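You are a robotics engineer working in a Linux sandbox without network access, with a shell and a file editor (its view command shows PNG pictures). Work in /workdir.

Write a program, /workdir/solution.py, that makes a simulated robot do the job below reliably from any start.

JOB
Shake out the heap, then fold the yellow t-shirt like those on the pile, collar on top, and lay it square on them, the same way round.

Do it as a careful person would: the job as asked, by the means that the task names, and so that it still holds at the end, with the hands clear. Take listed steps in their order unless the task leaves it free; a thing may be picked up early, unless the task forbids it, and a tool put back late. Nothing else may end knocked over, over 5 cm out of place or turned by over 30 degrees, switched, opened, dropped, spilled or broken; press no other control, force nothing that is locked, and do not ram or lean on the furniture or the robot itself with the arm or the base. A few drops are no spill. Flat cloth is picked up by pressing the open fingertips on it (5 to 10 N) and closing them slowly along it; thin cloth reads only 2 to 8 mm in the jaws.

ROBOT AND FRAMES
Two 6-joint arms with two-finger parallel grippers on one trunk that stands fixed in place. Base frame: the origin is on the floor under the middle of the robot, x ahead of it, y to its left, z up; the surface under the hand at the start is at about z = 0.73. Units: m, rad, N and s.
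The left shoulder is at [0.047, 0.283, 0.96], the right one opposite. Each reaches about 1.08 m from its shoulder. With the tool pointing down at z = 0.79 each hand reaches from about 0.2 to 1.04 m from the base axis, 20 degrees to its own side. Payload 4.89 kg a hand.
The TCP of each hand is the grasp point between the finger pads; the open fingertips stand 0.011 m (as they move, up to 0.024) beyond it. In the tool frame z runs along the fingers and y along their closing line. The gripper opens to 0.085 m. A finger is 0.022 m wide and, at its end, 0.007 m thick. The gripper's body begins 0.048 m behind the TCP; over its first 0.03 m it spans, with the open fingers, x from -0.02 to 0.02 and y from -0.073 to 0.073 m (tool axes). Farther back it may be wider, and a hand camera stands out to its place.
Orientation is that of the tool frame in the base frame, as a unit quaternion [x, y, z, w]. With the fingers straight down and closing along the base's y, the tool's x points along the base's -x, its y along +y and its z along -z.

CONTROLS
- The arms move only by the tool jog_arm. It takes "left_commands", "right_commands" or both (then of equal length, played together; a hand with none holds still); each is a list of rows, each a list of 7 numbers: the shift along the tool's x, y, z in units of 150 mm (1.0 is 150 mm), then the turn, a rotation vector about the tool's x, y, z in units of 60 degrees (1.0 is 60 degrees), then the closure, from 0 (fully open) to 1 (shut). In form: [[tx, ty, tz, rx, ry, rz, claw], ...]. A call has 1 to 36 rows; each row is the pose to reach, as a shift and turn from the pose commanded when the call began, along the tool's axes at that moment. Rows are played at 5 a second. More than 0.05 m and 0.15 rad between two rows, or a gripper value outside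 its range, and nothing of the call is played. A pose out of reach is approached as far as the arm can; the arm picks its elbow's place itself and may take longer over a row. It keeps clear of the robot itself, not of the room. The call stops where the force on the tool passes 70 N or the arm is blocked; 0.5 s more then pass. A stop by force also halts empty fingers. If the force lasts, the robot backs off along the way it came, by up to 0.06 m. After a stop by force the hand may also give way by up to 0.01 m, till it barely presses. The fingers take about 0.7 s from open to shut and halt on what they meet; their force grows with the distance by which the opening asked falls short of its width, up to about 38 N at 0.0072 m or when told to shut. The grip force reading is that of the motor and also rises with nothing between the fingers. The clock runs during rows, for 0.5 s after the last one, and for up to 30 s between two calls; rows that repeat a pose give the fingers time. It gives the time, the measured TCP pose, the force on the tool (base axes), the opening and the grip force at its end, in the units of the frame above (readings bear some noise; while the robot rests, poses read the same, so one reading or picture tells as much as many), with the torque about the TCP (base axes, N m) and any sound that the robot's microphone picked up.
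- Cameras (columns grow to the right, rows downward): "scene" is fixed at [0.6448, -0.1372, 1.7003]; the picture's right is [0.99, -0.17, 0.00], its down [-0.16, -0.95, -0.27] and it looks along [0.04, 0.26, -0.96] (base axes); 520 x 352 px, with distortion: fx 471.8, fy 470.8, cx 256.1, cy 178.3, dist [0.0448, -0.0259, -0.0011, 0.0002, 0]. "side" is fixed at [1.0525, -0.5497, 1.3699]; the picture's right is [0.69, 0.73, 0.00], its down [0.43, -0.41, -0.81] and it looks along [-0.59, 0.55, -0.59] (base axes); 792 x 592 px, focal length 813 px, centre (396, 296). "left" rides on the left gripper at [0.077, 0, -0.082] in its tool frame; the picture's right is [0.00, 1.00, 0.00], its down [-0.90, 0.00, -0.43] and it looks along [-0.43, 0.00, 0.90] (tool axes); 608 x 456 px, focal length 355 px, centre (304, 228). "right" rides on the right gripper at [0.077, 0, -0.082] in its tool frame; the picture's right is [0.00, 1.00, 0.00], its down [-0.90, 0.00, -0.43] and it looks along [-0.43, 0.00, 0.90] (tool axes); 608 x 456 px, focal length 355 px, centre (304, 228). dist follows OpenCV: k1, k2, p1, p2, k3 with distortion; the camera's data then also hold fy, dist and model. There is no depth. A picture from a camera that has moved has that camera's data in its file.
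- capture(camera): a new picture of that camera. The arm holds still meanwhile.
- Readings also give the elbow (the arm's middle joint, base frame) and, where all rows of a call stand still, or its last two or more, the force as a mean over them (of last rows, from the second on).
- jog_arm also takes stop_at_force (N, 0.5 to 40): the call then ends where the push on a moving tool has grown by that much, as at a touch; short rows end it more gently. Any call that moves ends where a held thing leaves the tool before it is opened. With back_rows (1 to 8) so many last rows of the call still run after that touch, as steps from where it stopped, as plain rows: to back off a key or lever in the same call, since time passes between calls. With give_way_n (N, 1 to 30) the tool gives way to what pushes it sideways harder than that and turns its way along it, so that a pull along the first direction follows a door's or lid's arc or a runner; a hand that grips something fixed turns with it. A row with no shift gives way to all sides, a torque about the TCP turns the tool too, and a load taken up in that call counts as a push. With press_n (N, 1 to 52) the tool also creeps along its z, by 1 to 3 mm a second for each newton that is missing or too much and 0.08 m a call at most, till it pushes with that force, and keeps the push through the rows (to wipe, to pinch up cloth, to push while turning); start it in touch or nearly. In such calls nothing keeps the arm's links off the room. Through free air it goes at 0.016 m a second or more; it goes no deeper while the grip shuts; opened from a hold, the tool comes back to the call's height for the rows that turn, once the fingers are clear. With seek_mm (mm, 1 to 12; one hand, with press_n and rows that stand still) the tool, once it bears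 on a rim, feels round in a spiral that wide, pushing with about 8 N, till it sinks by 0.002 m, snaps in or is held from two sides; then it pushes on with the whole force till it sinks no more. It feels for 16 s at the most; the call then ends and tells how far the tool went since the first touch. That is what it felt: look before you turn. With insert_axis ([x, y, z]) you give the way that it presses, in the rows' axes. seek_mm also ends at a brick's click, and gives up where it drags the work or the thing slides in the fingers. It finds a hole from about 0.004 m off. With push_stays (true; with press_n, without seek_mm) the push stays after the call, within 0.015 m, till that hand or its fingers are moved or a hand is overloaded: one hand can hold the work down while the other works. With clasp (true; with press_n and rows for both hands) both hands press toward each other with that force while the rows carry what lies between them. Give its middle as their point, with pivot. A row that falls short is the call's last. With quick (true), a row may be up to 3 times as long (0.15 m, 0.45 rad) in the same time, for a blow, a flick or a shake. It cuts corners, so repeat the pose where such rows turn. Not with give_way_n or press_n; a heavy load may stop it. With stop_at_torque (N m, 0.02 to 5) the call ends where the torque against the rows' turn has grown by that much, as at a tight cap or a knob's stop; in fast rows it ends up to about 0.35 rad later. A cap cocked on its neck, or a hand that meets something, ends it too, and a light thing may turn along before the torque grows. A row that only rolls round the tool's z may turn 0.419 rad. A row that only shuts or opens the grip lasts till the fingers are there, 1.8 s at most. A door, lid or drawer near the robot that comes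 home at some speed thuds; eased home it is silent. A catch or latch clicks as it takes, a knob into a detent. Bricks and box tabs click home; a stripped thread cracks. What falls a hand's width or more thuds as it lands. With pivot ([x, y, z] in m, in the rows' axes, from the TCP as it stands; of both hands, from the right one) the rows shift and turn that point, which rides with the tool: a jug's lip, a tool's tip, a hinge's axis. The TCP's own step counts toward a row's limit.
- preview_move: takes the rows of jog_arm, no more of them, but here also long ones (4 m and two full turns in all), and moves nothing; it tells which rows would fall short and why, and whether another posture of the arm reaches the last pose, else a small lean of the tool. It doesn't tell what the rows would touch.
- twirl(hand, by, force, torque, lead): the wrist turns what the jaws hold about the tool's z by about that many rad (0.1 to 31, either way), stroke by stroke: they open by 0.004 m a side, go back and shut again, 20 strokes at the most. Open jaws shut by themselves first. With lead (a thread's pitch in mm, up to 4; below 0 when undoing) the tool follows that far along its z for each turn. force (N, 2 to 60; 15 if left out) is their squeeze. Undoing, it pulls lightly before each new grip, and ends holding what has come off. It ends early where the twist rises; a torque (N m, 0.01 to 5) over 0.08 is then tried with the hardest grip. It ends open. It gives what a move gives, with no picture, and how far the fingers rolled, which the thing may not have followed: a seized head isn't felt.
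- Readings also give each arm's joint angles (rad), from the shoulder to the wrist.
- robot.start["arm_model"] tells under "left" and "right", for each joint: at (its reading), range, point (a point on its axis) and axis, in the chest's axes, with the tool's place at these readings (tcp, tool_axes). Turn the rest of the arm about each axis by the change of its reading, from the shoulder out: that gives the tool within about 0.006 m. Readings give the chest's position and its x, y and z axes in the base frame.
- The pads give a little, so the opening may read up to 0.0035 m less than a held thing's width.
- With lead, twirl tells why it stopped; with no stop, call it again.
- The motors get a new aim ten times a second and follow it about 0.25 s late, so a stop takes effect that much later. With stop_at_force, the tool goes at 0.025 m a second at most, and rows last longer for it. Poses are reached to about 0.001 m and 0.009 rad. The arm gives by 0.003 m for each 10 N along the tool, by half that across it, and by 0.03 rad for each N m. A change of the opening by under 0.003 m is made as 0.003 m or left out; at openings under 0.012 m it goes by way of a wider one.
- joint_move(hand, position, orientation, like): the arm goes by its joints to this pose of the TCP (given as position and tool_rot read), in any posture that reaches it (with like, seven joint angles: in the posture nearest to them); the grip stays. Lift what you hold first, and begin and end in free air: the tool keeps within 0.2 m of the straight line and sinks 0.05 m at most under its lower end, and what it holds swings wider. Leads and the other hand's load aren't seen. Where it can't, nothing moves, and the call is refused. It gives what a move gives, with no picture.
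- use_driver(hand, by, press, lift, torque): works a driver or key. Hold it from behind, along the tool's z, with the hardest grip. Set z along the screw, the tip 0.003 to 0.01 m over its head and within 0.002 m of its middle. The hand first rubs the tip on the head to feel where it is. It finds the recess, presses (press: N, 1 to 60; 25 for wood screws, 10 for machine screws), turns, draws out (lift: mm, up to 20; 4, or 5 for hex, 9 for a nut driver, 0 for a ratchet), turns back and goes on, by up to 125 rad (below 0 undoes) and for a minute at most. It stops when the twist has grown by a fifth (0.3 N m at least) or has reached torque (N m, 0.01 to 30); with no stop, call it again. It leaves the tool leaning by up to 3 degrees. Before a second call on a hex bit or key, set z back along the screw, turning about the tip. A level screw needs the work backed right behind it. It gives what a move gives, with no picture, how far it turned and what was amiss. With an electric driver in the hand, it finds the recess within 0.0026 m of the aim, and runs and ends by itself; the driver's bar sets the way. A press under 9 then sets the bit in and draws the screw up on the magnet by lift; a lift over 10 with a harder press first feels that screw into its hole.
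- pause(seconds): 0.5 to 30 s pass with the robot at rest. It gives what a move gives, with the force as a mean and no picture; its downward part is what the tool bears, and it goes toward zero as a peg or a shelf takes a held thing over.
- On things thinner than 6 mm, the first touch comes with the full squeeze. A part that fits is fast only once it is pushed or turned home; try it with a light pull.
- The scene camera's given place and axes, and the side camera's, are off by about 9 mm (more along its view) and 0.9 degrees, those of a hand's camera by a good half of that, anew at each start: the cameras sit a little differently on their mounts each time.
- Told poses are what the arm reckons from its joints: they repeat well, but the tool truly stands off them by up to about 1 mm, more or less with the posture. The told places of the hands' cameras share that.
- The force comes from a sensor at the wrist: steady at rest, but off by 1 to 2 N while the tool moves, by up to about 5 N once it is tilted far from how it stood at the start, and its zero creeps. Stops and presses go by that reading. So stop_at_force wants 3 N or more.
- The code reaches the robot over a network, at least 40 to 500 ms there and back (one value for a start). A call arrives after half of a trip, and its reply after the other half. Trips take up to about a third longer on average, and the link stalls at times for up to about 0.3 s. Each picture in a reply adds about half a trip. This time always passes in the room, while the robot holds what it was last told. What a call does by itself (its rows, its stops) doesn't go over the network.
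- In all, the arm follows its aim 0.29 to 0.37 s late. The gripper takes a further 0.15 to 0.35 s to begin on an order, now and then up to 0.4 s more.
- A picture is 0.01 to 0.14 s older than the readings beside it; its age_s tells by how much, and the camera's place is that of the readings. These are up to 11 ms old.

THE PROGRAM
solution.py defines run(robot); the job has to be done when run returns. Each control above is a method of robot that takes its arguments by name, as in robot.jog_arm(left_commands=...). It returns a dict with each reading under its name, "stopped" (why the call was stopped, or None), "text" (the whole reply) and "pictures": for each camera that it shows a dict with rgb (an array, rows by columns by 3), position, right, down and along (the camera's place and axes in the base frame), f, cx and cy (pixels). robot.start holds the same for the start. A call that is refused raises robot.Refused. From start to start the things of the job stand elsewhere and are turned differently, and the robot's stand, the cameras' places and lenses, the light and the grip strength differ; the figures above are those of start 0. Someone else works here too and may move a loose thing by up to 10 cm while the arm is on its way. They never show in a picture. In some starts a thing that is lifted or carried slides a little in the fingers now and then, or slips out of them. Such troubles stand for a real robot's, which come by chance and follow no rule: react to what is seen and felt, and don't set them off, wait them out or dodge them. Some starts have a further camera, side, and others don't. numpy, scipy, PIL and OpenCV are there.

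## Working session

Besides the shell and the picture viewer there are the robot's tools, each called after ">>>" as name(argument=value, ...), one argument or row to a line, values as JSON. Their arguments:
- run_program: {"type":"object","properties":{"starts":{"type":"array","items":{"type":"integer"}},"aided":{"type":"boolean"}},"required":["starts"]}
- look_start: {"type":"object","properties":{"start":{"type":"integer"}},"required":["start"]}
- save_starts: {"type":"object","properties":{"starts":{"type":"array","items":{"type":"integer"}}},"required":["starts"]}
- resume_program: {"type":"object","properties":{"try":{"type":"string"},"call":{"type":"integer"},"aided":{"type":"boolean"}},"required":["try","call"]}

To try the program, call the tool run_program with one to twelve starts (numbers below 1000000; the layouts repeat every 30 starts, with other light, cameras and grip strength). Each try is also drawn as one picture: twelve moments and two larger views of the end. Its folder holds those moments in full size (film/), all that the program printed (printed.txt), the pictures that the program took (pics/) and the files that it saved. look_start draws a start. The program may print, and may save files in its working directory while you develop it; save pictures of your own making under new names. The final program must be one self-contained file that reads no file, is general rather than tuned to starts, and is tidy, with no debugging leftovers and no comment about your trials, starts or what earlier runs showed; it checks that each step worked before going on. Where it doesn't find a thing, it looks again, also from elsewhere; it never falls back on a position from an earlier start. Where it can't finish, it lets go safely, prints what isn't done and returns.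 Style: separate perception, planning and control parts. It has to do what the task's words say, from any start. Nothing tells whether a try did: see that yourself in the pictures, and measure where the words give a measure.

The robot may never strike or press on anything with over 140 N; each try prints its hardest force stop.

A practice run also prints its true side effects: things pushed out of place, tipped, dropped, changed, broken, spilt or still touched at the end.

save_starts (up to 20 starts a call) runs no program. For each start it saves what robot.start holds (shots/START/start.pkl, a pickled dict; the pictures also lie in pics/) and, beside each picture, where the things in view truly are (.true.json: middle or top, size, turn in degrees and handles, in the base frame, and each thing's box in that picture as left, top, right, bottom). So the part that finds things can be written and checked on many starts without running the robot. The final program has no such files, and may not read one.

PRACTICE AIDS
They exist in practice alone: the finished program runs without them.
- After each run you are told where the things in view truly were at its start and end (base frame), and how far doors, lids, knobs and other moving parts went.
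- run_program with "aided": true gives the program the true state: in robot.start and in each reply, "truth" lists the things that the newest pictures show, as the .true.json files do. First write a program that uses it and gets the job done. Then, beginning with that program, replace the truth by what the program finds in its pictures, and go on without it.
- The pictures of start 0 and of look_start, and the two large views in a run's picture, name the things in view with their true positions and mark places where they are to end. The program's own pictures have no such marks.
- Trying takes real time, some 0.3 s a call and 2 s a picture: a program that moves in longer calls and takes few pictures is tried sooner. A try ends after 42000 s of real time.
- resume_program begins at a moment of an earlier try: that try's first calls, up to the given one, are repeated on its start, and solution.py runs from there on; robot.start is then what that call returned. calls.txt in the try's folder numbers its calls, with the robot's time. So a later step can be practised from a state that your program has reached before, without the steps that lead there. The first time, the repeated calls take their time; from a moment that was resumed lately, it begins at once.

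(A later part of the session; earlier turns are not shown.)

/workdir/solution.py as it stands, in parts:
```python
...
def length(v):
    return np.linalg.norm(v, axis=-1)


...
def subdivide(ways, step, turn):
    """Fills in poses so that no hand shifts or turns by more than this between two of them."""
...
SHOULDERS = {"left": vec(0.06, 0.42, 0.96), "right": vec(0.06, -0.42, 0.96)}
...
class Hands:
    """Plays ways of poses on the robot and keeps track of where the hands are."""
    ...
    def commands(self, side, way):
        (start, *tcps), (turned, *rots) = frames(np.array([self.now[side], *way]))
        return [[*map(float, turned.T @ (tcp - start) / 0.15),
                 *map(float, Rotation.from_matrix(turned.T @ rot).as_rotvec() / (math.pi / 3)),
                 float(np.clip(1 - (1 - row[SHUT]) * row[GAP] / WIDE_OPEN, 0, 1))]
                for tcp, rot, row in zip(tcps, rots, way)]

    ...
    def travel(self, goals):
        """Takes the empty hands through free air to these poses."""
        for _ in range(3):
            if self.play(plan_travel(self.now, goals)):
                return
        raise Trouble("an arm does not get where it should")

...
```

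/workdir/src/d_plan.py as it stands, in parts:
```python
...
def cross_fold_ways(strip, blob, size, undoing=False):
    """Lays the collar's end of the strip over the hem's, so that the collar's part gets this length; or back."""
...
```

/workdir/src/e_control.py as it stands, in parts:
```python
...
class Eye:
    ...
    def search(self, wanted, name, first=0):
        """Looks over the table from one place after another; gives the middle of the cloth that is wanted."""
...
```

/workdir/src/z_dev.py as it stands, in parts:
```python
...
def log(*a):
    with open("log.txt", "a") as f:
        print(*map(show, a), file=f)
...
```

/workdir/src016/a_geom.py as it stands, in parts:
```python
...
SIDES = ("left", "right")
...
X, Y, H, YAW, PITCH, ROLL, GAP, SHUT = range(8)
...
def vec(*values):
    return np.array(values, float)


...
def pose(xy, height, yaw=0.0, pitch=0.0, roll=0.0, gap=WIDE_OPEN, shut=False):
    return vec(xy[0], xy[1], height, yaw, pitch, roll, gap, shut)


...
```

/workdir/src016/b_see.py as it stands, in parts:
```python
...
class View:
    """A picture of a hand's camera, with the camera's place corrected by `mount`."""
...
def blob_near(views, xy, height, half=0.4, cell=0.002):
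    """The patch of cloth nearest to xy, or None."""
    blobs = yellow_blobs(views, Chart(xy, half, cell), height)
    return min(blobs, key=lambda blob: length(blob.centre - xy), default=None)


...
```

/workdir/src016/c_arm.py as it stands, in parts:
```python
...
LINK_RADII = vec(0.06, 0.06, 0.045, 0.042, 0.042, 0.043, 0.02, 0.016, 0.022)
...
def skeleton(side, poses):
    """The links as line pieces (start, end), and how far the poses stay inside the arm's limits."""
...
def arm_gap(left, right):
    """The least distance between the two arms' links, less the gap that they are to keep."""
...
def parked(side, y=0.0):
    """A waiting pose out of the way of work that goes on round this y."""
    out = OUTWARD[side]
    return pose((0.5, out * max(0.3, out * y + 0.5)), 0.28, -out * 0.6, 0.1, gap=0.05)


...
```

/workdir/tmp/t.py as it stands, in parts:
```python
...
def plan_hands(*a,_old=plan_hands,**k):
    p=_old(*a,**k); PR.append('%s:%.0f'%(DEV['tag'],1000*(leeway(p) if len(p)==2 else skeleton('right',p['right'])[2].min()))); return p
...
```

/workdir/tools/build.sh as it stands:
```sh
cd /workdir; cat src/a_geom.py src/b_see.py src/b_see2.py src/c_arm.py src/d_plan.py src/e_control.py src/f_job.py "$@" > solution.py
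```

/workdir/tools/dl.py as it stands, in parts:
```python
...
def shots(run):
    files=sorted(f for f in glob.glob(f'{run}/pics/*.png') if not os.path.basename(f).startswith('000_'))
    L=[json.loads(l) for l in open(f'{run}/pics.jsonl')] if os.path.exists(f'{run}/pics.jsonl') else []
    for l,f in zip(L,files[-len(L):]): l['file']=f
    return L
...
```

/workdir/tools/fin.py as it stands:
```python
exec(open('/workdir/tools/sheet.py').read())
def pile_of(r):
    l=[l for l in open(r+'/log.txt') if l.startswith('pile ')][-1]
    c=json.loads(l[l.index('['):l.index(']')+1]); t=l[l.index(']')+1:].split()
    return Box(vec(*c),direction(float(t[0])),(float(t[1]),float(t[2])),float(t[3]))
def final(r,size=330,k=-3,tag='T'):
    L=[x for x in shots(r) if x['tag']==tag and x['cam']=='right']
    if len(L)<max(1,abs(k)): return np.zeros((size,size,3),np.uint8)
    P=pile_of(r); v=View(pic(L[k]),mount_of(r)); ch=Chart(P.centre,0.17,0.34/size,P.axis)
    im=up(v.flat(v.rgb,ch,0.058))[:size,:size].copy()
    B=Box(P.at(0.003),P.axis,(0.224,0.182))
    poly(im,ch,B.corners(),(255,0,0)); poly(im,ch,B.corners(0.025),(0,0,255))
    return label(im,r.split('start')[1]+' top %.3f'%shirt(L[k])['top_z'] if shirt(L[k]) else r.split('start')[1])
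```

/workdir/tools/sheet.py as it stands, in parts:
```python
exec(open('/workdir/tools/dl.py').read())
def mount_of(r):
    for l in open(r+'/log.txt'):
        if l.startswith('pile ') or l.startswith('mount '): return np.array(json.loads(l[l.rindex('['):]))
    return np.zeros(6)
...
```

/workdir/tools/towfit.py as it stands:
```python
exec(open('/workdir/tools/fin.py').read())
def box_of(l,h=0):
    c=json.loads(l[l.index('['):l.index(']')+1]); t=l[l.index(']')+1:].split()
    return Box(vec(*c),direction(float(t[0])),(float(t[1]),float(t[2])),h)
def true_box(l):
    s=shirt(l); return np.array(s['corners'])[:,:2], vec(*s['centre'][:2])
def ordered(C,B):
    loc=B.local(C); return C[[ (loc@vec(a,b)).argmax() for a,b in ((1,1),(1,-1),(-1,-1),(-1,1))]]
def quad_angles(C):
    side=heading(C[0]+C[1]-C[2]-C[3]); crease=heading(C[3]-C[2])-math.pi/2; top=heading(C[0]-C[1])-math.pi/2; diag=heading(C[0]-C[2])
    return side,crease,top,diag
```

View /workdir/tmp/a.png

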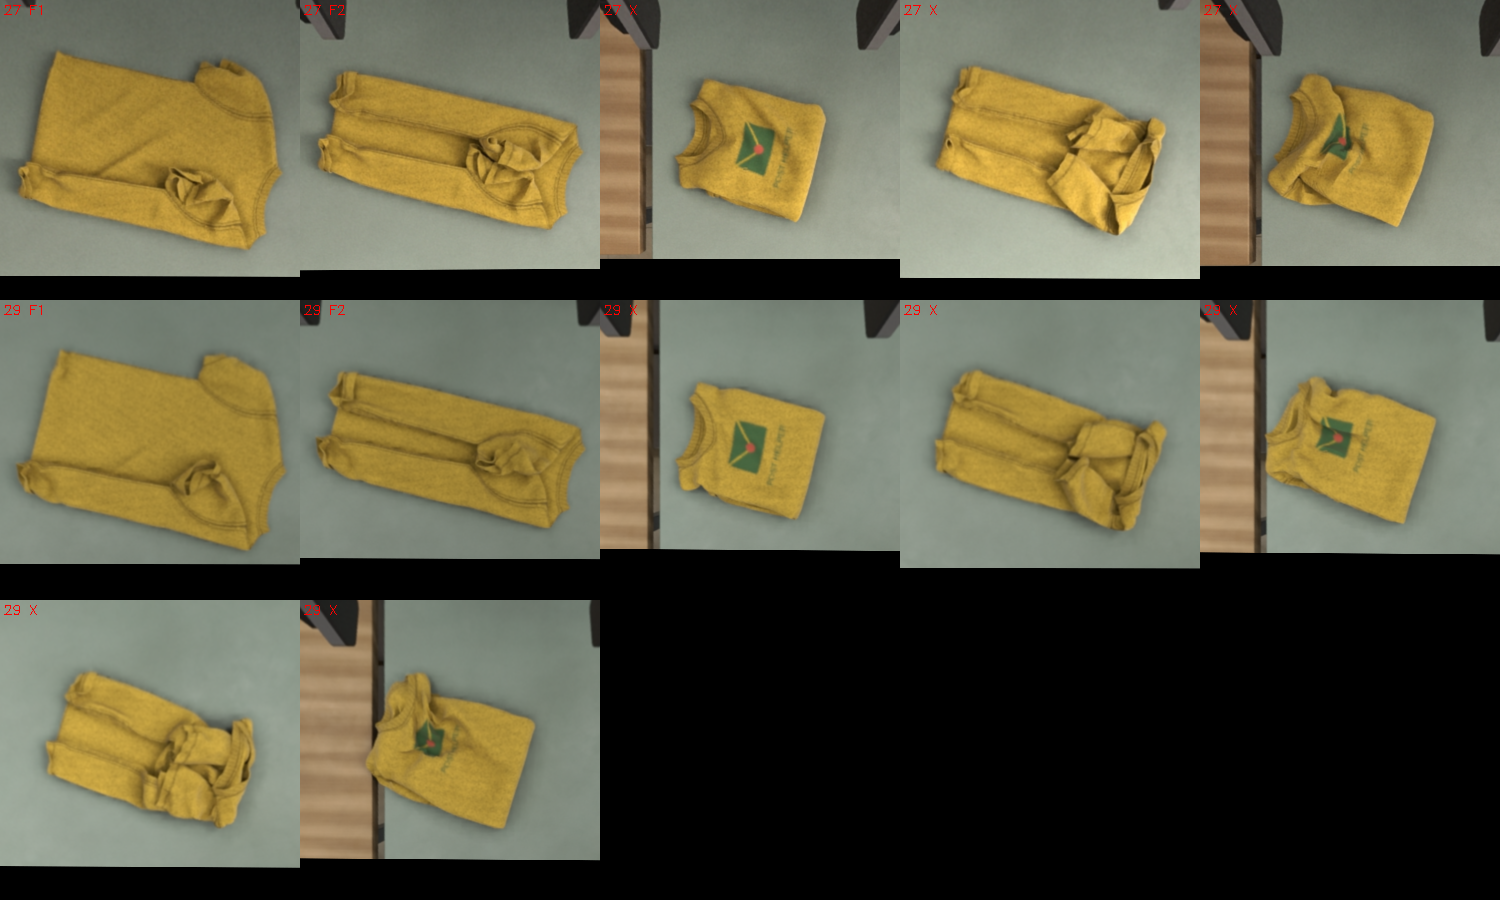

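```bash
cd /workdir && cat tmp/k.py; python3 tmp/k.py 17; cat > tmp/w.py <<'E'
exec(open('/workdir/tools/towfit.py').read())
r='/workdir/runs/017_start18'
L=shots(r); P=pile_of(r); m=mount_of(r); lines=open(r+'/log.txt').read().split('\n')
S=box_of([l for l in lines if l.startswith('strip ')][-1])
b=blob_near([View(pic([x for x in L if x['tag']=='F2'][-1]),m)],S.centre,0.006)
now={'left':parked('left'),'right':pose((.56,-.336),.365,0,-.15)}
W=cross_fold_ways(S,b,P.length); p=plan_hands(W,now)
l,rr=(skeleton(s,p[s]) for s in SIDES)
np.set_printoptions(linewidth=200,suppress=True)
print(np.c_[p['left'][:,:6],p['right'][:,:6],l[2],rr[2],arm_gap(l,rr)].round(3))
q=pose((0.452,-0.452),0.083,-0.248,1.153); s,e,mm=skeleton('left',q[None]); print(np.c_[s[0],e[0]].round(3),mm)
for pit in (0.45,0.6,0.75,0.9):
    q=p['left'][0].copy(); q[PITCH]=pit; s=skeleton('left',q[None])
    print(pit,s[2].round(3),[ (round(pr,2),round(float(arm_gap(s,skeleton('right',vec(*p['right'][0,:4],pr,*p['right'][0,5:])[None]))[0]),3)) for pr in (-0.6,-0.3,0,0.3)])
E
python3 tmp/w.py; grep -h "^table\|^strip" runs/01[3-7]_start18/log.txt; grep -h "robot's body" runs/*/log.txt | cut -c1-250
```

```text
exec(open('/workdir/tools/towfit.py').read())
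ims=[]
for r in runs(int(sys.argv[1])):
    L=[x for x in shots(r) if x['tag']=='K']
    pl=[l for l in open(r+'/log.txt') if l.startswith('packet ')]
    if not L: continue
    K=box_of(pl[0]); v=View(pic(L[0]),mount_of(r)); size=330; ch=Chart(K.centre,0.17,0.34/size,K.axis)
    im=up(v.flat(v.rgb,ch,0.012))[:size,:size].copy(); poly(im,ch,K.corners())
    ims.append(label(im,r.split('start')[1]+' '+open(r+'/log.txt').readline()[8:].replace("'",'')[:38]))
save('/workdir/tmp/c.png',tile(ims,4,0.85))
[[ 0.451 -0.484  0.075 -0.231  1.05   0.     0.583 -0.519  0.075 -0.231 -0.45   0.     0.01   0.129 -0.003]
 [ 0.451 -0.484  0.022 -0.231  0.75   0.     0.583 -0.519  0.022 -0.231 -0.3    0.     0.012  0.081  0.002]
 [ 0.451 -0.484  0.006 -0.231  0.6    0.     0.583 -0.519  0.006 -0.231 -0.3    0.     0.003  0.065  0.011]
 [ 0.451 -0.484  0.    -0.231  0.6    0.     0.583 -0.519  0.    -0.231 -0.3    0.     0.002  0.059  0.014]
 [ 0.451 -0.484  0.    -0.231  0.6    0.     0.583 -0.519  0.    -0.231 -0.3    0.     0.002  0.059  0.014]
 [ 0.451 -0.484  0.    -0.231  0.6    0.     0.583 -0.519  0.    -0.231 -0.3    0.     0.002  0.059  0.014]
 [ 0.454 -0.47   0.045 -0.231  0.45  -0.031  0.586 -0.505  0.046 -0.231 -0.3   -0.031  0.007  0.107  0.009]
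 [ 0.464 -0.43   0.084 -0.231  0.3   -0.088  0.596 -0.464  0.086 -0.231 -0.3   -0.088  0.031  0.129  0.027]
 [ 0.478 -0.37   0.11  -0.231  0.3   -0.161  0.61  -0.403  0.112 -0.231 -0.3   -0.161  0.091  0.128  0.027]
 [ 0.494 -0.299  0.12  -0.231  0.3   -0.247  0.627 -0.33   0.123 -0.231 -0.3   -0.247  0.13   0.127  0.027]
 [ 0.511 -0.228  0.113 -0.231  0.3   -0.346  0.644 -0.258  0.115 -0.231 -0.3   -0.346  0.128  0.126  0.027]
 [ 0.525 -0.168  0.09  -0.231  0.3   -0.455  0.659 -0.196  0.092 -0.231 -0.3   -0.455  0.122  0.121  0.027]
 [ 0.535 -0.128  0.054 -0.231  0.3   -0.573  0.668 -0.155  0.055 -0.231 -0.3   -0.573  0.092  0.081  0.027]
 [ 0.538 -0.114  0.012 -0.231  0.3   -0.7    0.672 -0.141  0.012 -0.231 -0.3   -0.7    0.039  0.039  0.027]
 [ 0.538 -0.114  0.012 -0.231  0.3   -0.7    0.672 -0.141  0.012 -0.231 -0.3   -0.7    0.039  0.039  0.027]
 [ 0.537 -0.107  0.01  -0.231  0.3   -0.455  0.675 -0.135  0.01  -0.231 -0.3   -0.455  0.058  0.058  0.031]
 [ 0.537 -0.101  0.008 -0.231  0.3   -0.21   0.678 -0.13   0.008 -0.231 -0.3   -0.21   0.07   0.07   0.034]
 [ 0.534 -0.056  0.008 -0.231  0.3   -0.21   0.7   -0.091  0.008 -0.231 -0.3   -0.21   0.07   0.07   0.058]
 [ 0.534 -0.056  0.088 -0.231  0.3   -0.21   0.7   -0.091  0.088 -0.231 -0.3   -0.21   0.129  0.082  0.056]]
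[[-0.069  0.371  0.96   0.08  -0.02   1.037]
 [ 0.06  -0.028  1.037  0.209  0.03   1.037]
 [ 0.209  0.03   1.037  0.325 -0.293  0.846]
 [ 0.344 -0.286  0.846  0.206 -0.338  0.846]
 [ 0.202 -0.327  0.831  0.228 -0.395  0.926]
 [ 0.206 -0.39   0.936  0.367 -0.431  0.862]
 [ 0.362 -0.486  0.858  0.389 -0.379  0.858]
 [ 0.398 -0.438  0.848  0.453 -0.452  0.823]
 [ 0.338 -0.423  0.831  0.327 -0.42   0.793]] [0.01422722]
0.45 [-0.013] [(-0.6, -0.026), (-0.3, -0.004), (0, -0.0), (0.3, -0.073)]
0.6 [0.003] [(-0.6, -0.031), (-0.3, -0.016), (0, -0.009), (0.3, -0.043)]
0.75 [0.014] [(-0.6, -0.03), (-0.3, -0.022), (0, -0.02), (0.3, -0.024)]
0.9 [0.019] [(-0.6, -0.02), (-0.3, -0.02), (0, -0.023), (0.3, -0.028)]
table 0.3 -0.065 [0.42, -0.335] [0.61, -0.125] 1.309 0.0
strip [0.55, -0.3219] -1.9293 0.4067 0.1675 0.8862
table 0.295 -0.07 [0.42, -0.34] [0.605, -0.13] 1.309 0.0 0.0846
strip [0.5472, -0.3267] -1.8319 0.4232 0.1777 0.0000 0.9358
table 0.295 -0.07 [0.42, -0.34] [0.605, -0.13] 1.309 0.0
strip [0.5483, -0.332] -1.8177 0.4161 0.1801 0.0000 0.9086
table 0.3 -0.07 [0.42, -0.34] [0.61, -0.13] 1.309 0.0
strip [0.5521, -0.328] -1.8191 0.4171 0.1740 0.0000 0.9205
table 0.3 -0.065 [0.42, -0.335] [0.61, -0.125] 1.309 0.0
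strip [0.5584, -0.3292] -1.8015 0.4182 0.1736 0.0000 0.929
#44 t=121.5 X 30 rows 16s l[0.44, -0.442, 0.086, -0.266, 1.138, 0.001] f[-1.0, 0.0, 3.0] o0.0352 r[0.549, -0.338, 0.354, -0.002, -0.15, -0.0] f[0.0, -0.0, -1.0] o0.0848 left hand out of reach, approached as far as the arm can: row 20 (row 20: the arm
#45 t=123.2 X 8 rows 4s l[0.44, -0.442, 0.086, -0.266, 1.138, 0.001] f[-1.0, 1.0, 3.0] o0.0352 r[0.553, -0.361, 0.319, -0.028, -0.166, -0.002] f[-0.0, 0.0, -0.0] o0.0348 left hand out of reach, approached as far as the arm can: row 1 (row 1: the arm 
#46 t=124.1 X 8 rows 3s l[0.44, -0.442, 0.086, -0.266, 1.138, 0.001] f[-1.0, 0.0, 3.0] o0.0352 r[0.556, -0.381, 0.289, -0.056, -0.188, 0.001] f[0.0, 0.0, 0.0] o0.0348 left hand out of reach, approached as far as the arm can: row 1 (row 1: the arm wou
#44 t=116.9 X 30 rows 17s l[0.452, -0.452, 0.083, -0.248, 1.153, 0.001] f[-1.0, 0.0, 3.0] o0.0365 r[0.56, -0.336, 0.354, 0.002, -0.152, -0.004] f[-0.0, -0.0, -1.0] o0.0853 left hand out of reach, approached as far as the arm can: row 20 (row 20: the 
#45 t=118.6 X 8 rows 7s l[0.453, -0.452, 0.083, -0.248, 1.153, 0.001] f[-1.0, 1.0, 3.0] o0.0365 r[0.563, -0.359, 0.319, -0.028, -0.172, 0.002] f[0.0, 1.0, 0.0] o0.0352 left hand out of reach, approached as far as the arm can: row 1 (row 1: the arm wo
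#46 t=119.6 X 8 rows 3s l[0.453, -0.452, 0.083, -0.248, 1.153, 0.001] f[-1.0, 0.0, 3.0] o0.0365 r[0.565, -0.379, 0.288, -0.054, -0.182, 0.001] f[1.0, -0.0, -1.0] o0.0352 left hand out of reach, approached as far as the arm can: row 1 (row 1: the arm 
```

View /workdir/tmp/c.png

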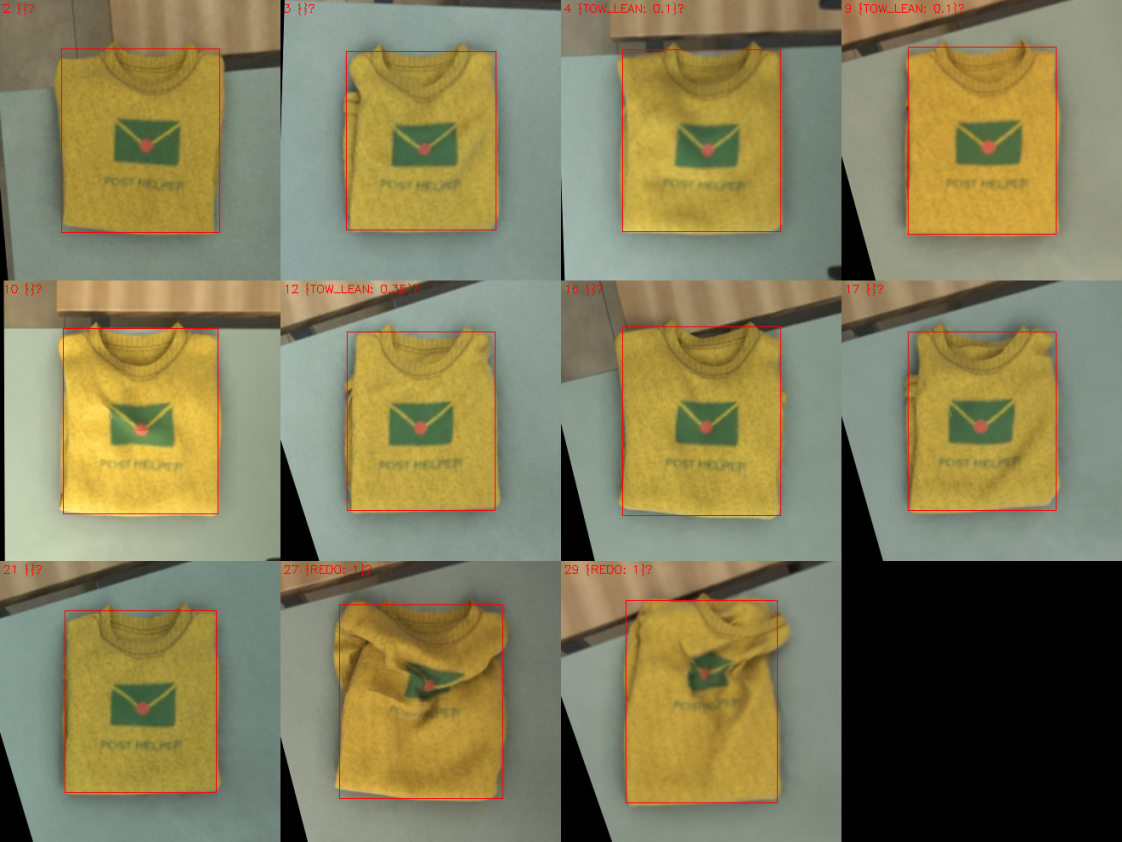

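```bash
cd /workdir && cat > tmp/probe.py <<'E'


import json
def run(robot):
    hands = Hands(robot)
    hands.travel({"right": pose((0.62, -0.8), 0.25, -0.2, -0.2), "left": pose((0.55, -0.2), 0.2, -0.24, 0.4)})
    out = []
    def probe(goals):
        ways = subdivide({s: np.array([hands.now[s], g]) for s, g in goals.items()}, 0.06, 0.15)
        try:
            r = robot.preview_move(**{s + "_commands": hands.commands(s, w[1:]) for s, w in ways.items()})["text"]
        except robot.Refused as e:
            r = "refused " + str(e)
        out.append(({s: g.tolist() for s, g in goals.items()}, r))
    for x, y, h, p in itertools.product((0.41, 0.45, 0.49), (-0.38, -0.44, -0.49), (0.0, 0.075), (0.3, 0.45, 0.6, 0.75, 0.9, 1.05, 1.2)):
        probe({"left": pose((x, y), h, -0.24, p, gap=0.035)})
    for h, p, q in itertools.product((0.0, 0.075), (0.45, 0.6, 0.75, 0.9), (-0.6, -0.45, -0.3, -0.15, 0.0, 0.15, 0.3)):
        probe({"left": pose((0.451, -0.484), h, -0.231, p, gap=0.035), "right": pose((0.583, -0.519), h, -0.231, q, gap=0.035)})
    json.dump(out, open("probe.json", "w"))
E
cp solution.py tmp/sol017.py; sh tools/build.sh tmp/probe.py; tail -3 solution.py
```

```text
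    for h, p, q in itertools.product((0.0, 0.075), (0.45, 0.6, 0.75, 0.9), (-0.6, -0.45, -0.3, -0.15, 0.0, 0.15, 0.3)):
        probe({"left": pose((0.451, -0.484), h, -0.231, p, gap=0.035), "right": pose((0.583, -0.519), h, -0.231, q, gap=0.035)})
    json.dump(out, open("probe.json", "w"))
```

>>> run_program(
  starts=[18],
  aided=true,
)

```text
start 18: the program ran to its end; ended at 17 s after 183 calls; force stops 0; side effects: none; picture: runs/018_start18/film.png
truly, at the start (base frame, m): yellow t-shirt middle [0.702, -0.226, 0.762], its own corners (two of the hem, then the upper outer ends) [[0.623, -0.227, 0.731], [0.696, -0.221, 0.731], [0.748, -0.326, 0.731], [0.651, -0.146, 0.731]], the middle of its top edge [0.785, -0.251, 0.735], 21% lying open; red tape gun middle [0.656, 0.224, 0.759], turned 10.0 degrees; folded yellow t-shirt middle [0.594, -0.812, 0.769], turned -104.0 degrees; folded yellow t-shirt middle [0.6, -0.807, 0.748], turned -106.0 degrees
truly, at the end (base frame, m): yellow t-shirt middle [0.702, -0.226, 0.762], its own corners (two of the hem, then the upper outer ends) [[0.623, -0.227, 0.731], [0.696, -0.221, 0.731], [0.748, -0.326, 0.731], [0.651, -0.146, 0.731]], the middle of its top edge [0.785, -0.251, 0.735], 21% lying open; folded yellow t-shirt middle [0.594, -0.812, 0.769], turned -104.0 degrees; folded yellow t-shirt middle [0.6, -0.807, 0.748], turned -106.0 degrees; pile board middle [0.6, -0.809, 0.734], turned -105.0 degrees
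```

```bash
cd /workdir && cp tmp/sol017.py solution.py && cat > tmp/w2.py <<'E'
exec(open('/workdir/tools/dl.py').read())
D=json.load(open('/workdir/runs/018_start18/probe.json'))
print(D[0][1]); print(D[13][1]); print(D[130][1])
np.set_printoptions(linewidth=200,suppress=True,precision=3)
for g,t in D[:126]:
    q=np.array(g['left']); s,e,m=skeleton('left',q[None]); s=s[0];e=e[0]
    span=length(e[2]-SHOULDERS['left'])
    why=re.findall(r'\((.*?)\)',t)
    print(q[[0,1,2,4]],'span %.3f'%span,'m %.3f'%m[0],'elbow',s[2],'wo',e[3],'hj',e[4],t[:130].replace('\n',' ') if 'short' in t or 'meet' in t else 'ok')
E
python3 tmp/w2.py | cut -c1-260 | awk 'NR<=6 || (NR>48 && NR<=92)'
```

```text
every row is in reach
left hand would fall short: row 4, 5, 6 (row 4: the arm would meet the other arm; short by 0.024 m and 0.07 rad; no clear posture reaches the last pose from here; it does with the tool turned by [-0.192, 0.052, -0.489] rad about the base axes)
every row is in reach
[ 0.41 -0.38  0.    0.3 ] span 0.719 m 0.059 elbow [0.241 0.089 1.157] wo [ 0.287 -0.275  0.966] hj [ 0.334 -0.361  0.986] ok
[ 0.41 -0.38  0.    0.45] span 0.702 m 0.050 elbow [0.228 0.085 1.16 ] wo [ 0.255 -0.267  0.943] hj [ 0.298 -0.353  0.973] left hand would fall short: row 6 (row 6: the arm would meet the other arm; short by 0.027 m and 0.0 rad; no clear posture reaches
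[ 0.41 -0.38  0.    0.6 ] span 0.689 m 0.032 elbow [0.218 0.077 1.155] wo [ 0.226 -0.261  0.916] hj [ 0.265 -0.344  0.955] left hand would fall short: row 5, 6 (row 5: the arm would meet the other arm; short by 0.018 m and 0.017 rad; no clear posture re
[ 0.45 -0.38  0.    0.75] span 0.694 m 0.013 elbow [0.228 0.07  1.132] wo [ 0.237 -0.259  0.88 ] hj [ 0.275 -0.337  0.931] left hand would fall short: row 4, 5 (row 4: the arm would meet the other arm; short by 0.007 m and 0.017 rad; no clear posture re
[ 0.45 -0.38  0.    0.9 ] span 0.693 m -0.007 elbow [0.222 0.057 1.11 ] wo [ 0.216 -0.258  0.842] hj [ 0.248 -0.331  0.903] left hand would fall short: row 4, 5 (row 4: the arm would meet the other arm; short by 0.03 m and 0.052 rad; no clear posture rea
[ 0.45 -0.38  0.    1.05] span 0.701 m -0.027 elbow [0.218 0.044 1.079] wo [ 0.2   -0.261  0.799] hj [ 0.227 -0.325  0.871] left hand would fall short: row 4, 5 (row 4: the arm would meet the other arm; short by 0.046 m and 0.105 rad; no clear posture re
[ 0.45 -0.38  0.    1.2 ] span 0.719 m -0.048 elbow [0.214 0.031 1.037] wo [ 0.19  -0.27   0.753] hj [ 0.21  -0.321  0.836] left hand would fall short: row 4, 5, 6 (row 4: the arm would meet the other arm; short by 0.018 m and 0.052 rad; no clear posture
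[ 0.45  -0.38   0.075  0.3  ] span 0.738 m 0.067 elbow [0.249 0.106 1.176] wo [ 0.324 -0.278  1.04 ] hj [ 0.374 -0.361  1.061] ok
[ 0.45  -0.38   0.075  0.45 ] span 0.717 m 0.088 elbow [0.236 0.105 1.185] wo [ 0.292 -0.27   1.017] hj [ 0.338 -0.353  1.048] ok
[ 0.45  -0.38   0.075  0.6  ] span 0.701 m 0.071 elbow [0.226 0.1   1.185] wo [ 0.263 -0.263  0.989] hj [ 0.305 -0.344  1.03 ] left hand would fall short: row 5 (row 5: the arm would meet the other arm; short by 0.015 m and 0.017 rad; no clear posture reach
[ 0.45  -0.38   0.075  0.75 ] span 0.689 m 0.045 elbow [0.218 0.09  1.177] wo [ 0.237 -0.259  0.955] hj [ 0.275 -0.337  1.006] left hand would fall short: row 5 (row 5: the arm would meet the other arm; short by 0.039 m and 0.052 rad; no clear posture reach
[ 0.45  -0.38   0.075  0.9  ] span 0.685 m 0.024 elbow [0.213 0.077 1.16 ] wo [ 0.216 -0.258  0.917] hj [ 0.248 -0.331  0.978] left hand would fall short: row 4, 5 (row 4: the arm would meet the other arm; short by 0.014 m and 0.035 rad; no clear posture re
[ 0.45  -0.38   0.075  1.05 ] span 0.688 m 0.008 elbow [0.21  0.062 1.133] wo [ 0.2   -0.261  0.874] hj [ 0.227 -0.325  0.946] left hand would fall short: row 4, 5 (row 4: the arm would meet the other arm; short by 0.031 m and 0.087 rad; no clear posture re
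[ 0.45  -0.38   0.075  1.2  ] span 0.701 m -0.002 elbow [0.209 0.046 1.096] wo [ 0.19  -0.27   0.828] hj [ 0.21  -0.321  0.911] left hand would fall short: row 4, 5, 6 (row 4: the arm would meet the other arm; short by 0.01 m and 0.035 rad; no clear posture 
[ 0.45 -0.44  0.    0.3 ] span 0.790 m 0.015 elbow [0.26  0.06  1.067] wo [ 0.326 -0.336  0.966] hj [ 0.374 -0.421  0.986] ok
[ 0.45 -0.44  0.    0.45] span 0.772 m 0.033 elbow [0.246 0.059 1.084] wo [ 0.294 -0.328  0.943] hj [ 0.338 -0.413  0.973] ok
[ 0.45 -0.44  0.    0.6 ] span 0.759 m 0.032 elbow [0.235 0.054 1.087] wo [ 0.265 -0.322  0.915] hj [ 0.305 -0.404  0.955] left hand would fall short: row 6 (row 6: the arm would meet the other arm; short by 0.029 m and 0.017 rad; no clear posture reach
[ 0.45 -0.44  0.    0.75] span 0.751 m 0.013 elbow [0.225 0.047 1.079] wo [ 0.24  -0.318  0.882] hj [ 0.275 -0.397  0.931] left hand would fall short: row 5, 6 (row 5: the arm would meet the other arm; short by 0.029 m and 0.035 rad; no clear posture re
[ 0.45 -0.44  0.    0.9 ] span 0.750 m -0.007 elbow [0.217 0.038 1.059] wo [ 0.218 -0.316  0.844] hj [ 0.248 -0.391  0.903] left hand would fall short: row 4, 5, 6 (row 4: the arm would meet the other arm; short by 0.005 m and 0.0 rad; no clear posture r
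[ 0.45 -0.44  0.    1.05] span 0.758 m -0.027 elbow [0.211 0.028 1.026] wo [ 0.201 -0.319  0.801] hj [ 0.227 -0.385  0.871] left hand would fall short: row 4, 5, 6 (row 4: the arm would meet the other arm; short by 0.026 m and 0.052 rad; no clear posture
[ 0.45 -0.44  0.    1.2 ] span 0.775 m -0.048 elbow [0.206 0.021 0.977] wo [ 0.191 -0.328  0.754] hj [ 0.21  -0.381  0.836] left hand would fall short: row 4, 5, 6 (row 4: the arm would meet the other arm; short by 0.041 m and 0.105 rad; no clear posture
[ 0.45  -0.44   0.075  0.3  ] span 0.794 m 0.011 elbow [0.255 0.068 1.097] wo [ 0.326 -0.336  1.041] hj [ 0.374 -0.421  1.061] ok
[ 0.45  -0.44   0.075  0.45 ] span 0.774 m 0.031 elbow [0.24 0.07 1.12] wo [ 0.294 -0.328  1.018] hj [ 0.338 -0.413  1.048] left hand would fall short: row 5 (row 5: the arm would meet the other arm; short by 0.019 m and 0.0 rad; no clear posture reaches
[ 0.45  -0.44   0.075  0.6  ] span 0.758 m 0.047 elbow [0.228 0.067 1.127] wo [ 0.265 -0.322  0.99 ] hj [ 0.305 -0.404  1.03 ] left hand would fall short: row 5 (row 5: the arm would meet the other arm; short by 0.052 m and 0.035 rad; no clear posture reach
[ 0.45  -0.44   0.075  0.75 ] span 0.747 m 0.048 elbow [0.219 0.061 1.123] wo [ 0.24  -0.318  0.957] hj [ 0.275 -0.397  1.006] left hand would fall short: row 4, 5 (row 4: the arm would meet the other arm; short by 0.016 m and 0.017 rad; no clear posture re
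[ 0.45  -0.44   0.075  0.9  ] span 0.742 m 0.026 elbow [0.211 0.052 1.108] wo [ 0.218 -0.316  0.919] hj [ 0.248 -0.391  0.978] left hand would fall short: row 4, 5 (row 4: the arm would meet the other arm; short by 0.031 m and 0.052 rad; no clear posture re
[ 0.45  -0.44   0.075  1.05 ] span 0.745 m 0.009 elbow [0.206 0.04  1.082] wo [ 0.201 -0.319  0.876] hj [ 0.227 -0.385  0.946] left hand would fall short: row 4, 5 (row 4: the arm would meet the other arm; short by 0.049 m and 0.105 rad; no clear posture re
[ 0.45  -0.44   0.075  1.2  ] span 0.758 m -0.001 elbow [0.203 0.028 1.041] wo [ 0.191 -0.328  0.829] hj [ 0.21  -0.381  0.911] left hand would fall short: row 4, 5, 6 (row 4: the arm would meet the other arm; short by 0.026 m and 0.07 rad; no clear posture 
[ 0.45 -0.49  0.    0.3 ] span 0.838 m -0.033 elbow [0.257 0.043 0.963] wo [ 0.329 -0.385  0.966] hj [ 0.374 -0.471  0.986] left hand would fall short: row 7 (row 7: joint 3 at its end (1 is at the shoulder); short by 0.027 m and 0.017 rad; no clear post
[ 0.45 -0.49  0.    0.45] span 0.820 m -0.015 elbow [0.245 0.037 0.952] wo [ 0.296 -0.377  0.944] hj [ 0.338 -0.463  0.973] ok
[ 0.45 -0.49  0.    0.6 ] span 0.807 m -0.002 elbow [0.233 0.034 1.   ] wo [ 0.267 -0.37   0.916] hj [ 0.305 -0.454  0.955] left hand would fall short: row 6, 7 (row 6: the arm would meet the other arm; short by 0.013 m and 0.0 rad; no clear posture reac
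[ 0.45 -0.49  0.    0.75] span 0.799 m 0.006 elbow [0.222 0.03  1.004] wo [ 0.241 -0.366  0.883] hj [ 0.275 -0.447  0.931] left hand would fall short: row 6, 7 (row 6: the arm would meet the other arm; short by 0.046 m and 0.035 rad; no clear posture re
[ 0.45 -0.49  0.    0.9 ] span 0.798 m -0.007 elbow [0.213 0.024 0.986] wo [ 0.219 -0.365  0.845] hj [ 0.248 -0.441  0.903] left hand would fall short: row 5, 6, 7 (row 5: the arm would meet the other arm; short by 0.028 m and 0.035 rad; another posture 
[ 0.45 -0.49  0.    1.05] span 0.805 m -0.027 elbow [0.204 0.021 0.946] wo [ 0.202 -0.368  0.802] hj [ 0.227 -0.435  0.871] left hand would fall short: row 5, 6, 7 (row 5: the arm would meet the other arm; short by 0.054 m and 0.105 rad; no clear posture
[ 0.45 -0.49  0.    1.2 ] span 0.822 m -0.048 elbow [0.193 0.031 0.854] wo [ 0.191 -0.376  0.755] hj [ 0.21  -0.431  0.836] left hand would fall short: row 4, 5, 6, 7 (row 4: the arm would meet the other arm; short by 0.02 m and 0.035 rad; no clear postu
[ 0.45  -0.49   0.075  0.3  ] span 0.842 m -0.036 elbow [0.256 0.045 1.001] wo [ 0.329 -0.385  1.041] hj [ 0.374 -0.471  1.061] left hand would fall short: row 6 (row 6: joint 3 at its end (1 is at the shoulder); short by 0.032 m and 0.0 rad; no clear postur
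[ 0.45  -0.49   0.075  0.45 ] span 0.822 m -0.017 elbow [0.245 0.038 0.99 ] wo [ 0.296 -0.377  1.019] hj [ 0.338 -0.463  1.048] left hand would fall short: row 6 (row 6: the arm would meet the other arm; short by 0.044 m and 0.0 rad; no clear posture reaches
[ 0.45  -0.49   0.075  0.6  ] span 0.807 m -0.002 elbow [0.23  0.039 1.041] wo [ 0.267 -0.37   0.991] hj [ 0.305 -0.454  1.03 ] left hand would fall short: row 5, 6 (row 5: the arm would meet the other arm; short by 0.026 m and 0.017 rad; no clear posture re
[ 0.45  -0.49   0.075  0.75 ] span 0.796 m 0.009 elbow [0.219 0.037 1.052] wo [ 0.241 -0.366  0.958] hj [ 0.275 -0.447  1.006] left hand would fall short: row 5, 6 (row 5: the arm would meet the other arm; short by 0.05 m and 0.052 rad; no clear posture rea
[ 0.45  -0.49   0.075  0.9  ] span 0.791 m 0.014 elbow [0.21  0.031 1.042] wo [ 0.219 -0.365  0.92 ] hj [ 0.248 -0.441  0.978] left hand would fall short: row 4, 5, 6 (row 4: the arm would meet the other arm; short by 0.011 m and 0.017 rad; no clear posture
[ 0.45  -0.49   0.075  1.05 ] span 0.794 m 0.010 elbow [0.203 0.023 1.013] wo [ 0.202 -0.368  0.877] hj [ 0.227 -0.435  0.946] left hand would fall short: row 4, 5, 6 (row 4: the arm would meet the other arm; short by 0.024 m and 0.052 rad; no clear posture
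[ 0.45  -0.49   0.075  1.2  ] span 0.806 m -0.001 elbow [0.198 0.018 0.958] wo [ 0.191 -0.376  0.83 ] hj [ 0.21  -0.431  0.911] left hand would fall short: row 4, 5, 6 (row 4: the arm would meet the other arm; short by 0.037 m and 0.087 rad; no clear posture
[ 0.49 -0.38  0.    0.3 ] span 0.750 m 0.055 elbow [0.276 0.093 1.124] wo [ 0.36  -0.28   0.964] hj [ 0.414 -0.361  0.986] ok
[ 0.49 -0.38  0.    0.45] span 0.730 m 0.050 elbow [0.264 0.089 1.133] wo [ 0.329 -0.272  0.941] hj [ 0.378 -0.353  0.973] ok
[ 0.49 -0.38  0.    0.6 ] span 0.716 m 0.032 elbow [0.254 0.083 1.131] wo [ 0.3   -0.266  0.912] hj [ 0.345 -0.344  0.955] ok
[ 0.49 -0.38  0.    0.75] span 0.707 m 0.013 elbow [0.246 0.073 1.12 ] wo [ 0.274 -0.262  0.878] hj [ 0.315 -0.337  0.931] ok
[ 0.49 -0.38  0.    0.9 ] span 0.706 m -0.007 elbow [0.241 0.061 1.099] wo [ 0.254 -0.262  0.84 ] hj [ 0.288 -0.331  0.903] ok
```

```bash
cd /workdir && cat > tmp/w2.py <<'E'
exec(open('/workdir/tools/dl.py').read())
D=json.load(open('/workdir/runs/018_start18/probe.json'))
def pairs(left,right):
    a, b = left[0][..., :, None, :], right[0][..., None, :, :]
    da, db, r = left[1][..., :, None, :] - a, right[1][..., None, :, :] - b, a - b
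    aa, bb, ab = (da * da).sum(-1), (db * db).sum(-1), (da * db).sum(-1)
    ar, br = (da * r).sum(-1), (db * r).sum(-1)
    s = np.clip((ab * br - ar * bb) / np.maximum(aa * bb - ab * ab, 1e-12), 0, 1)
    t = np.clip((ab * s + br) / bb, 0, 1)
    s = np.clip((ab * t - ar) / aa, 0, 1)
    return (length(r + s[..., None] * da - t[..., None] * db) - LINK_RADII[:, None] - LINK_RADII)[0]
park=pose((0.62, -0.8), 0.25, -0.2, -0.2)
res=[]
for k,(g,t) in enumerate(D):
    q=np.array(g['left']); w=np.array(g.get('right',park)); l=skeleton('left',q[None]); r=skeleton('right',w[None]); G=pairs(l,r)
    ij=np.unravel_index(G.argmin(),G.shape)
    why='ok' if t.startswith('every') else re.search(r'\(row \d+: (.*?);',t)[1][-22:]+' '+re.search(r'short by (\S+)',t)[1]+' '+re.search(r'short: (.*?)\(',t)[1]
    if k>=126: print(q[2],q[4],w[4],'gap %.3f'%(G.min()-0.04),ij,'m %.3f'%l[2][0],why)
    else: res.append((round(G.min()-0.04,3),tuple(map(int,ij)),why[:14]))
print([x for x in sorted(res) if -0.06<x[0]<0.01])
E
python3 tmp/w2.py | sed 's/np.int64//g' | cut -c1-3000
```

```text
0.0 0.45 -0.6 gap 0.009 ((4), (0)) m -0.011 ok
0.0 0.45 -0.45 gap 0.016 ((4), (0)) m -0.011 ok
0.0 0.45 -0.3 gap 0.022 ((4), (0)) m -0.011 ok
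0.0 0.45 -0.15 gap 0.020 ((5), (8)) m -0.011 ok
0.0 0.45 0.0 gap -0.000 ((5), (8)) m -0.011 ok
0.0 0.45 0.15 gap -0.034 ((5), (4)) m -0.011 ok
0.0 0.45 0.3 gap -0.072 ((5), (4)) m -0.011 uld meet the other arm 0.044 row 7 
0.0 0.6 -0.6 gap 0.008 ((4), (0)) m 0.002 ok
0.0 0.6 -0.45 gap 0.012 ((4), (0)) m 0.002 ok
0.0 0.6 -0.3 gap 0.014 ((4), (0)) m 0.002 ok
0.0 0.6 -0.15 gap 0.015 ((4), (0)) m 0.002 ok
0.0 0.6 0.0 gap 0.014 ((4), (0)) m 0.002 ok
0.0 0.6 0.15 gap -0.004 ((5), (8)) m 0.002 ok
0.0 0.6 0.3 gap -0.043 ((5), (4)) m 0.002 uld meet the other arm 0.02 row 7 
0.0 0.75 -0.6 gap 0.014 ((4), (0)) m 0.010 ok
0.0 0.75 -0.45 gap 0.015 ((4), (0)) m 0.010 ok
0.0 0.75 -0.3 gap 0.014 ((4), (0)) m 0.010 ok
0.0 0.75 -0.15 gap 0.013 ((4), (0)) m 0.010 ok
0.0 0.75 0.0 gap 0.011 ((4), (0)) m 0.010 ok
0.0 0.75 0.15 gap 0.009 ((4), (0)) m 0.010 ok
0.0 0.75 0.3 gap -0.015 ((5), (4)) m 0.010 ok
0.0 0.9 -0.6 gap 0.025 ((5), (0)) m -0.007 ok
0.0 0.9 -0.45 gap 0.027 ((4), (0)) m -0.007 ok
0.0 0.9 -0.3 gap 0.026 ((4), (0)) m -0.007 ok
0.0 0.9 -0.15 gap 0.025 ((4), (0)) m -0.007 ok
0.0 0.9 0.0 gap 0.024 ((4), (0)) m -0.007 ok
0.0 0.9 0.15 gap 0.022 ((4), (0)) m -0.007 ok
0.0 0.9 0.3 gap 0.003 ((7), (8)) m -0.007 ok
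0.075 0.45 -0.6 gap -0.025 ((4), (0)) m -0.013 ok
0.075 0.45 -0.45 gap -0.013 ((4), (0)) m -0.013 ok
0.075 0.45 -0.3 gap -0.003 ((4), (0)) m -0.013 ok
0.075 0.45 -0.15 gap 0.004 ((4), (0)) m -0.013 ok
0.075 0.45 0.0 gap -0.000 ((5), (8)) m -0.013 ok
0.075 0.45 0.15 gap -0.034 ((5), (4)) m -0.013 ok
0.075 0.45 0.3 gap -0.072 ((5), (4)) m -0.013 uld meet the other arm 0.045 row 6 
0.075 0.6 -0.6 gap -0.031 ((4), (0)) m 0.003 ok
0.075 0.6 -0.45 gap -0.022 ((4), (0)) m 0.003 ok
0.075 0.6 -0.3 gap -0.016 ((4), (0)) m 0.003 ok
0.075 0.6 -0.15 gap -0.011 ((4), (0)) m 0.003 ok
0.075 0.6 0.0 gap -0.009 ((4), (0)) m 0.003 ok
0.075 0.6 0.15 gap -0.009 ((4), (0)) m 0.003 ok
0.075 0.6 0.3 gap -0.043 ((5), (4)) m 0.003 uld meet the other arm 0.016 row 6 
0.075 0.75 -0.6 gap -0.029 ((4), (0)) m 0.014 uld meet the other arm 0.024 row 5, 6 
0.075 0.75 -0.45 gap -0.025 ((4), (0)) m 0.014 uld meet the other arm 0.019 row 5, 6 
0.075 0.75 -0.3 gap -0.021 ((4), (0)) m 0.014 uld meet the other arm 0.014 row 5, 6 
0.075 0.75 -0.15 gap -0.020 ((4), (0)) m 0.014 uld meet the other arm 0.01 row 5, 6 
0.075 0.75 0.0 gap -0.020 ((4), (0)) m 0.014 uld meet the other arm 0.006 row 5, 6 
0.075 0.75 0.15 gap -0.021 ((4), (0)) m 0.014 uld meet the other arm 0.01 row 5, 6 
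0.075 0.75 0.3 gap -0.023 ((4), (0)) m 0.014 uld meet the other arm 0.012 row 5, 6 
0.075 0.9 -0.6 gap -0.020 ((4), (0)) m 0.019 uld meet the other arm 0.048 row 5, 6 
0.075 0.9 -0.45 gap -0.019 ((4), (0)) m 0.019 uld meet the other arm 0.046 row 5, 6 
0.075 0.9 -0.3 gap -0.020 ((4), (0)) m 0.019 uld meet the other arm 0.043 row 5, 6 
0.075 0.9 -0.15 gap -0.021 ((4), (0)) m 0.019 uld meet the other arm 0.042 row 5, 6 
0.075 0.9 0.0 gap -0.023 ((4), (0)) m 0.019 uld meet the other arm 0.041 row 5, 6 
0.075 0.9 0.15 gap -0.025 ((4), (0)) m 0.019 uld meet the other arm 0.041 row 5, 6 
0.075 0.9 0.3 gap -0.028 ((4), (0)) m 0.019 uld meet the other arm 0.042 row 5, 6 
[(np.float64(-0.059), (5, 0), 'uld meet the o'), (np.float64(-0.058), (4, 0), 'uld meet the o'), (np.float64(-0.058), (4, 0), 'uld meet the o'), (np.float64(-0.057), (4, 0), 'uld meet the o'), (np.float64(-0.057), (5, 0), 'uld meet the o'), (np.float64(-0.057), (5, 0), 'uld meet the o'), (np.float64(-0.056), (4, 0), 'uld meet the o'), (np.float64(-0.055), (4, 0), 'uld meet the o'), (np.float64(-0.053), (5, 0), 'uld meet the o'), (np.float64(-0.052), (4, 0), 'uld meet the o'), (np.float64(-0.051), (4, 0), 'uld meet the o'), (np.float64(-0.051), (5, 0), 'uld meet the o'), (np.float64(-0.051), (5, 0), 'uld meet the o'), (np.float64(-0.05), (5, 0), 'uld meet the o'), (np.float64(-0.049), (5, 0), 'uld meet the o'), (np.float64(-0.047), (4, 0), 'uld meet the o'), (np.float64(-0.047), (5, 0), 'uld meet the o'), (np.float64(-0.045), (4, 0), 'uld meet the o'), (np.float64(-0.045), (5, 0), 'uld meet the o'), (np.float64(-0.045), (5, 0), 'uld meet the o'), (np.float64(-0.044), (4, 0), 'uld meet the o'), (np.float64(-0.044), (5, 0), 'uld meet the o'), (np.float64(-0.043), (4, 0), 'uld meet the o'), (np.float64(-0.041), (4,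 0), 'uld meet the o'), (np.float64(-0.037), (5, 0), 'uld meet the o'), (np.float64(-0.037), (5, 0), 'uld meet the o'), (np.float64(-0.037), (5, 0), 'uld meet the o'), (np.float64(-0.036), (5, 0), 'uld meet the o'), (np.float64(-0.035), (4, 0), 'uld meet the o'), (np.float64(-0.035), (5, 0), 'uld meet the o'), (np.float64(-0.034), (5, 0), 'ok'), (np.float64(-0.033), (5, 0), 'uld meet the o'), (np.float64(-0.03), (5, 0), 'uld meet the o'), (np.float64(-0.029), (4, 0), 'uld meet the o'), (np.float64(-0.029), (5, 0), 'uld meet the o'), (np.float64(-0.028), (5, 0), 'uld meet the o'), (np.float64(-0.027), (4, 0), 'uld meet the o'), (np.float64(-0.027), (5, 0), 'ok'), (np.float64(-0.026), (4, 0), 'uld meet the o'), (np.float64(-0.026), (4, 0), 'uld meet the o'), (np.float64(-0.026), (5, 0), 'uld meet the o'), (np.float64(-0.025), (5, 0), 'uld meet the o'), (np.float64(-0.024), (4, 0), '(1 is at the s'), (np.float64(-0.024), (4, 0), 'uld meet the o'), (np.float64(-0.024), (5, 0), 'uld meet the o'), (np.float64(-0.024), (5, 0), 'uld meet the o'), (np.float64(-0.022), (4, 0), 'uld meet the o'), (np.float64(-0.021), (4, 0), 'uld meet the o'), (np.float64(-0.021), (4, 0), 'uld meet the o'), (np.float64(-0.021), (5, 0), 'ok'), (np.float64(-0.021), (5, 0), 'uld meet the o'), (np.float64(-0.02), (4, 0), 'uld meet the o'), (np.float64(-0.019), (5, 0), 'ok'), (np.float64(-0.016), (4, 0), 'ok'), (np.float64(-0.015), (5, 0), 'ok'), (np.float64(-0.015), (5, 0), 'uld meet the o'), (np.float64(-0.012), (4, 0), 'ok'), (np.float64(-0.012), (5, 0), 'uld meet the o'), (np.float64(-0.011), (5, 0), 'uld meet the o'), (np.float64(-0.01), (5, 0), 'uld meet the o'), (np.float64(-0.009), (4, 0), '(1 is at the s'), (np.float64(-0.009), (4, 0), 'ok'), (np.float64(-0.008), (4, 0), 'ok'), (np.float64(-0.008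), (5, 0), 'ok'), (np.float64(-0.008), (5, 0), 'ok'), (np.float64(-0.
```

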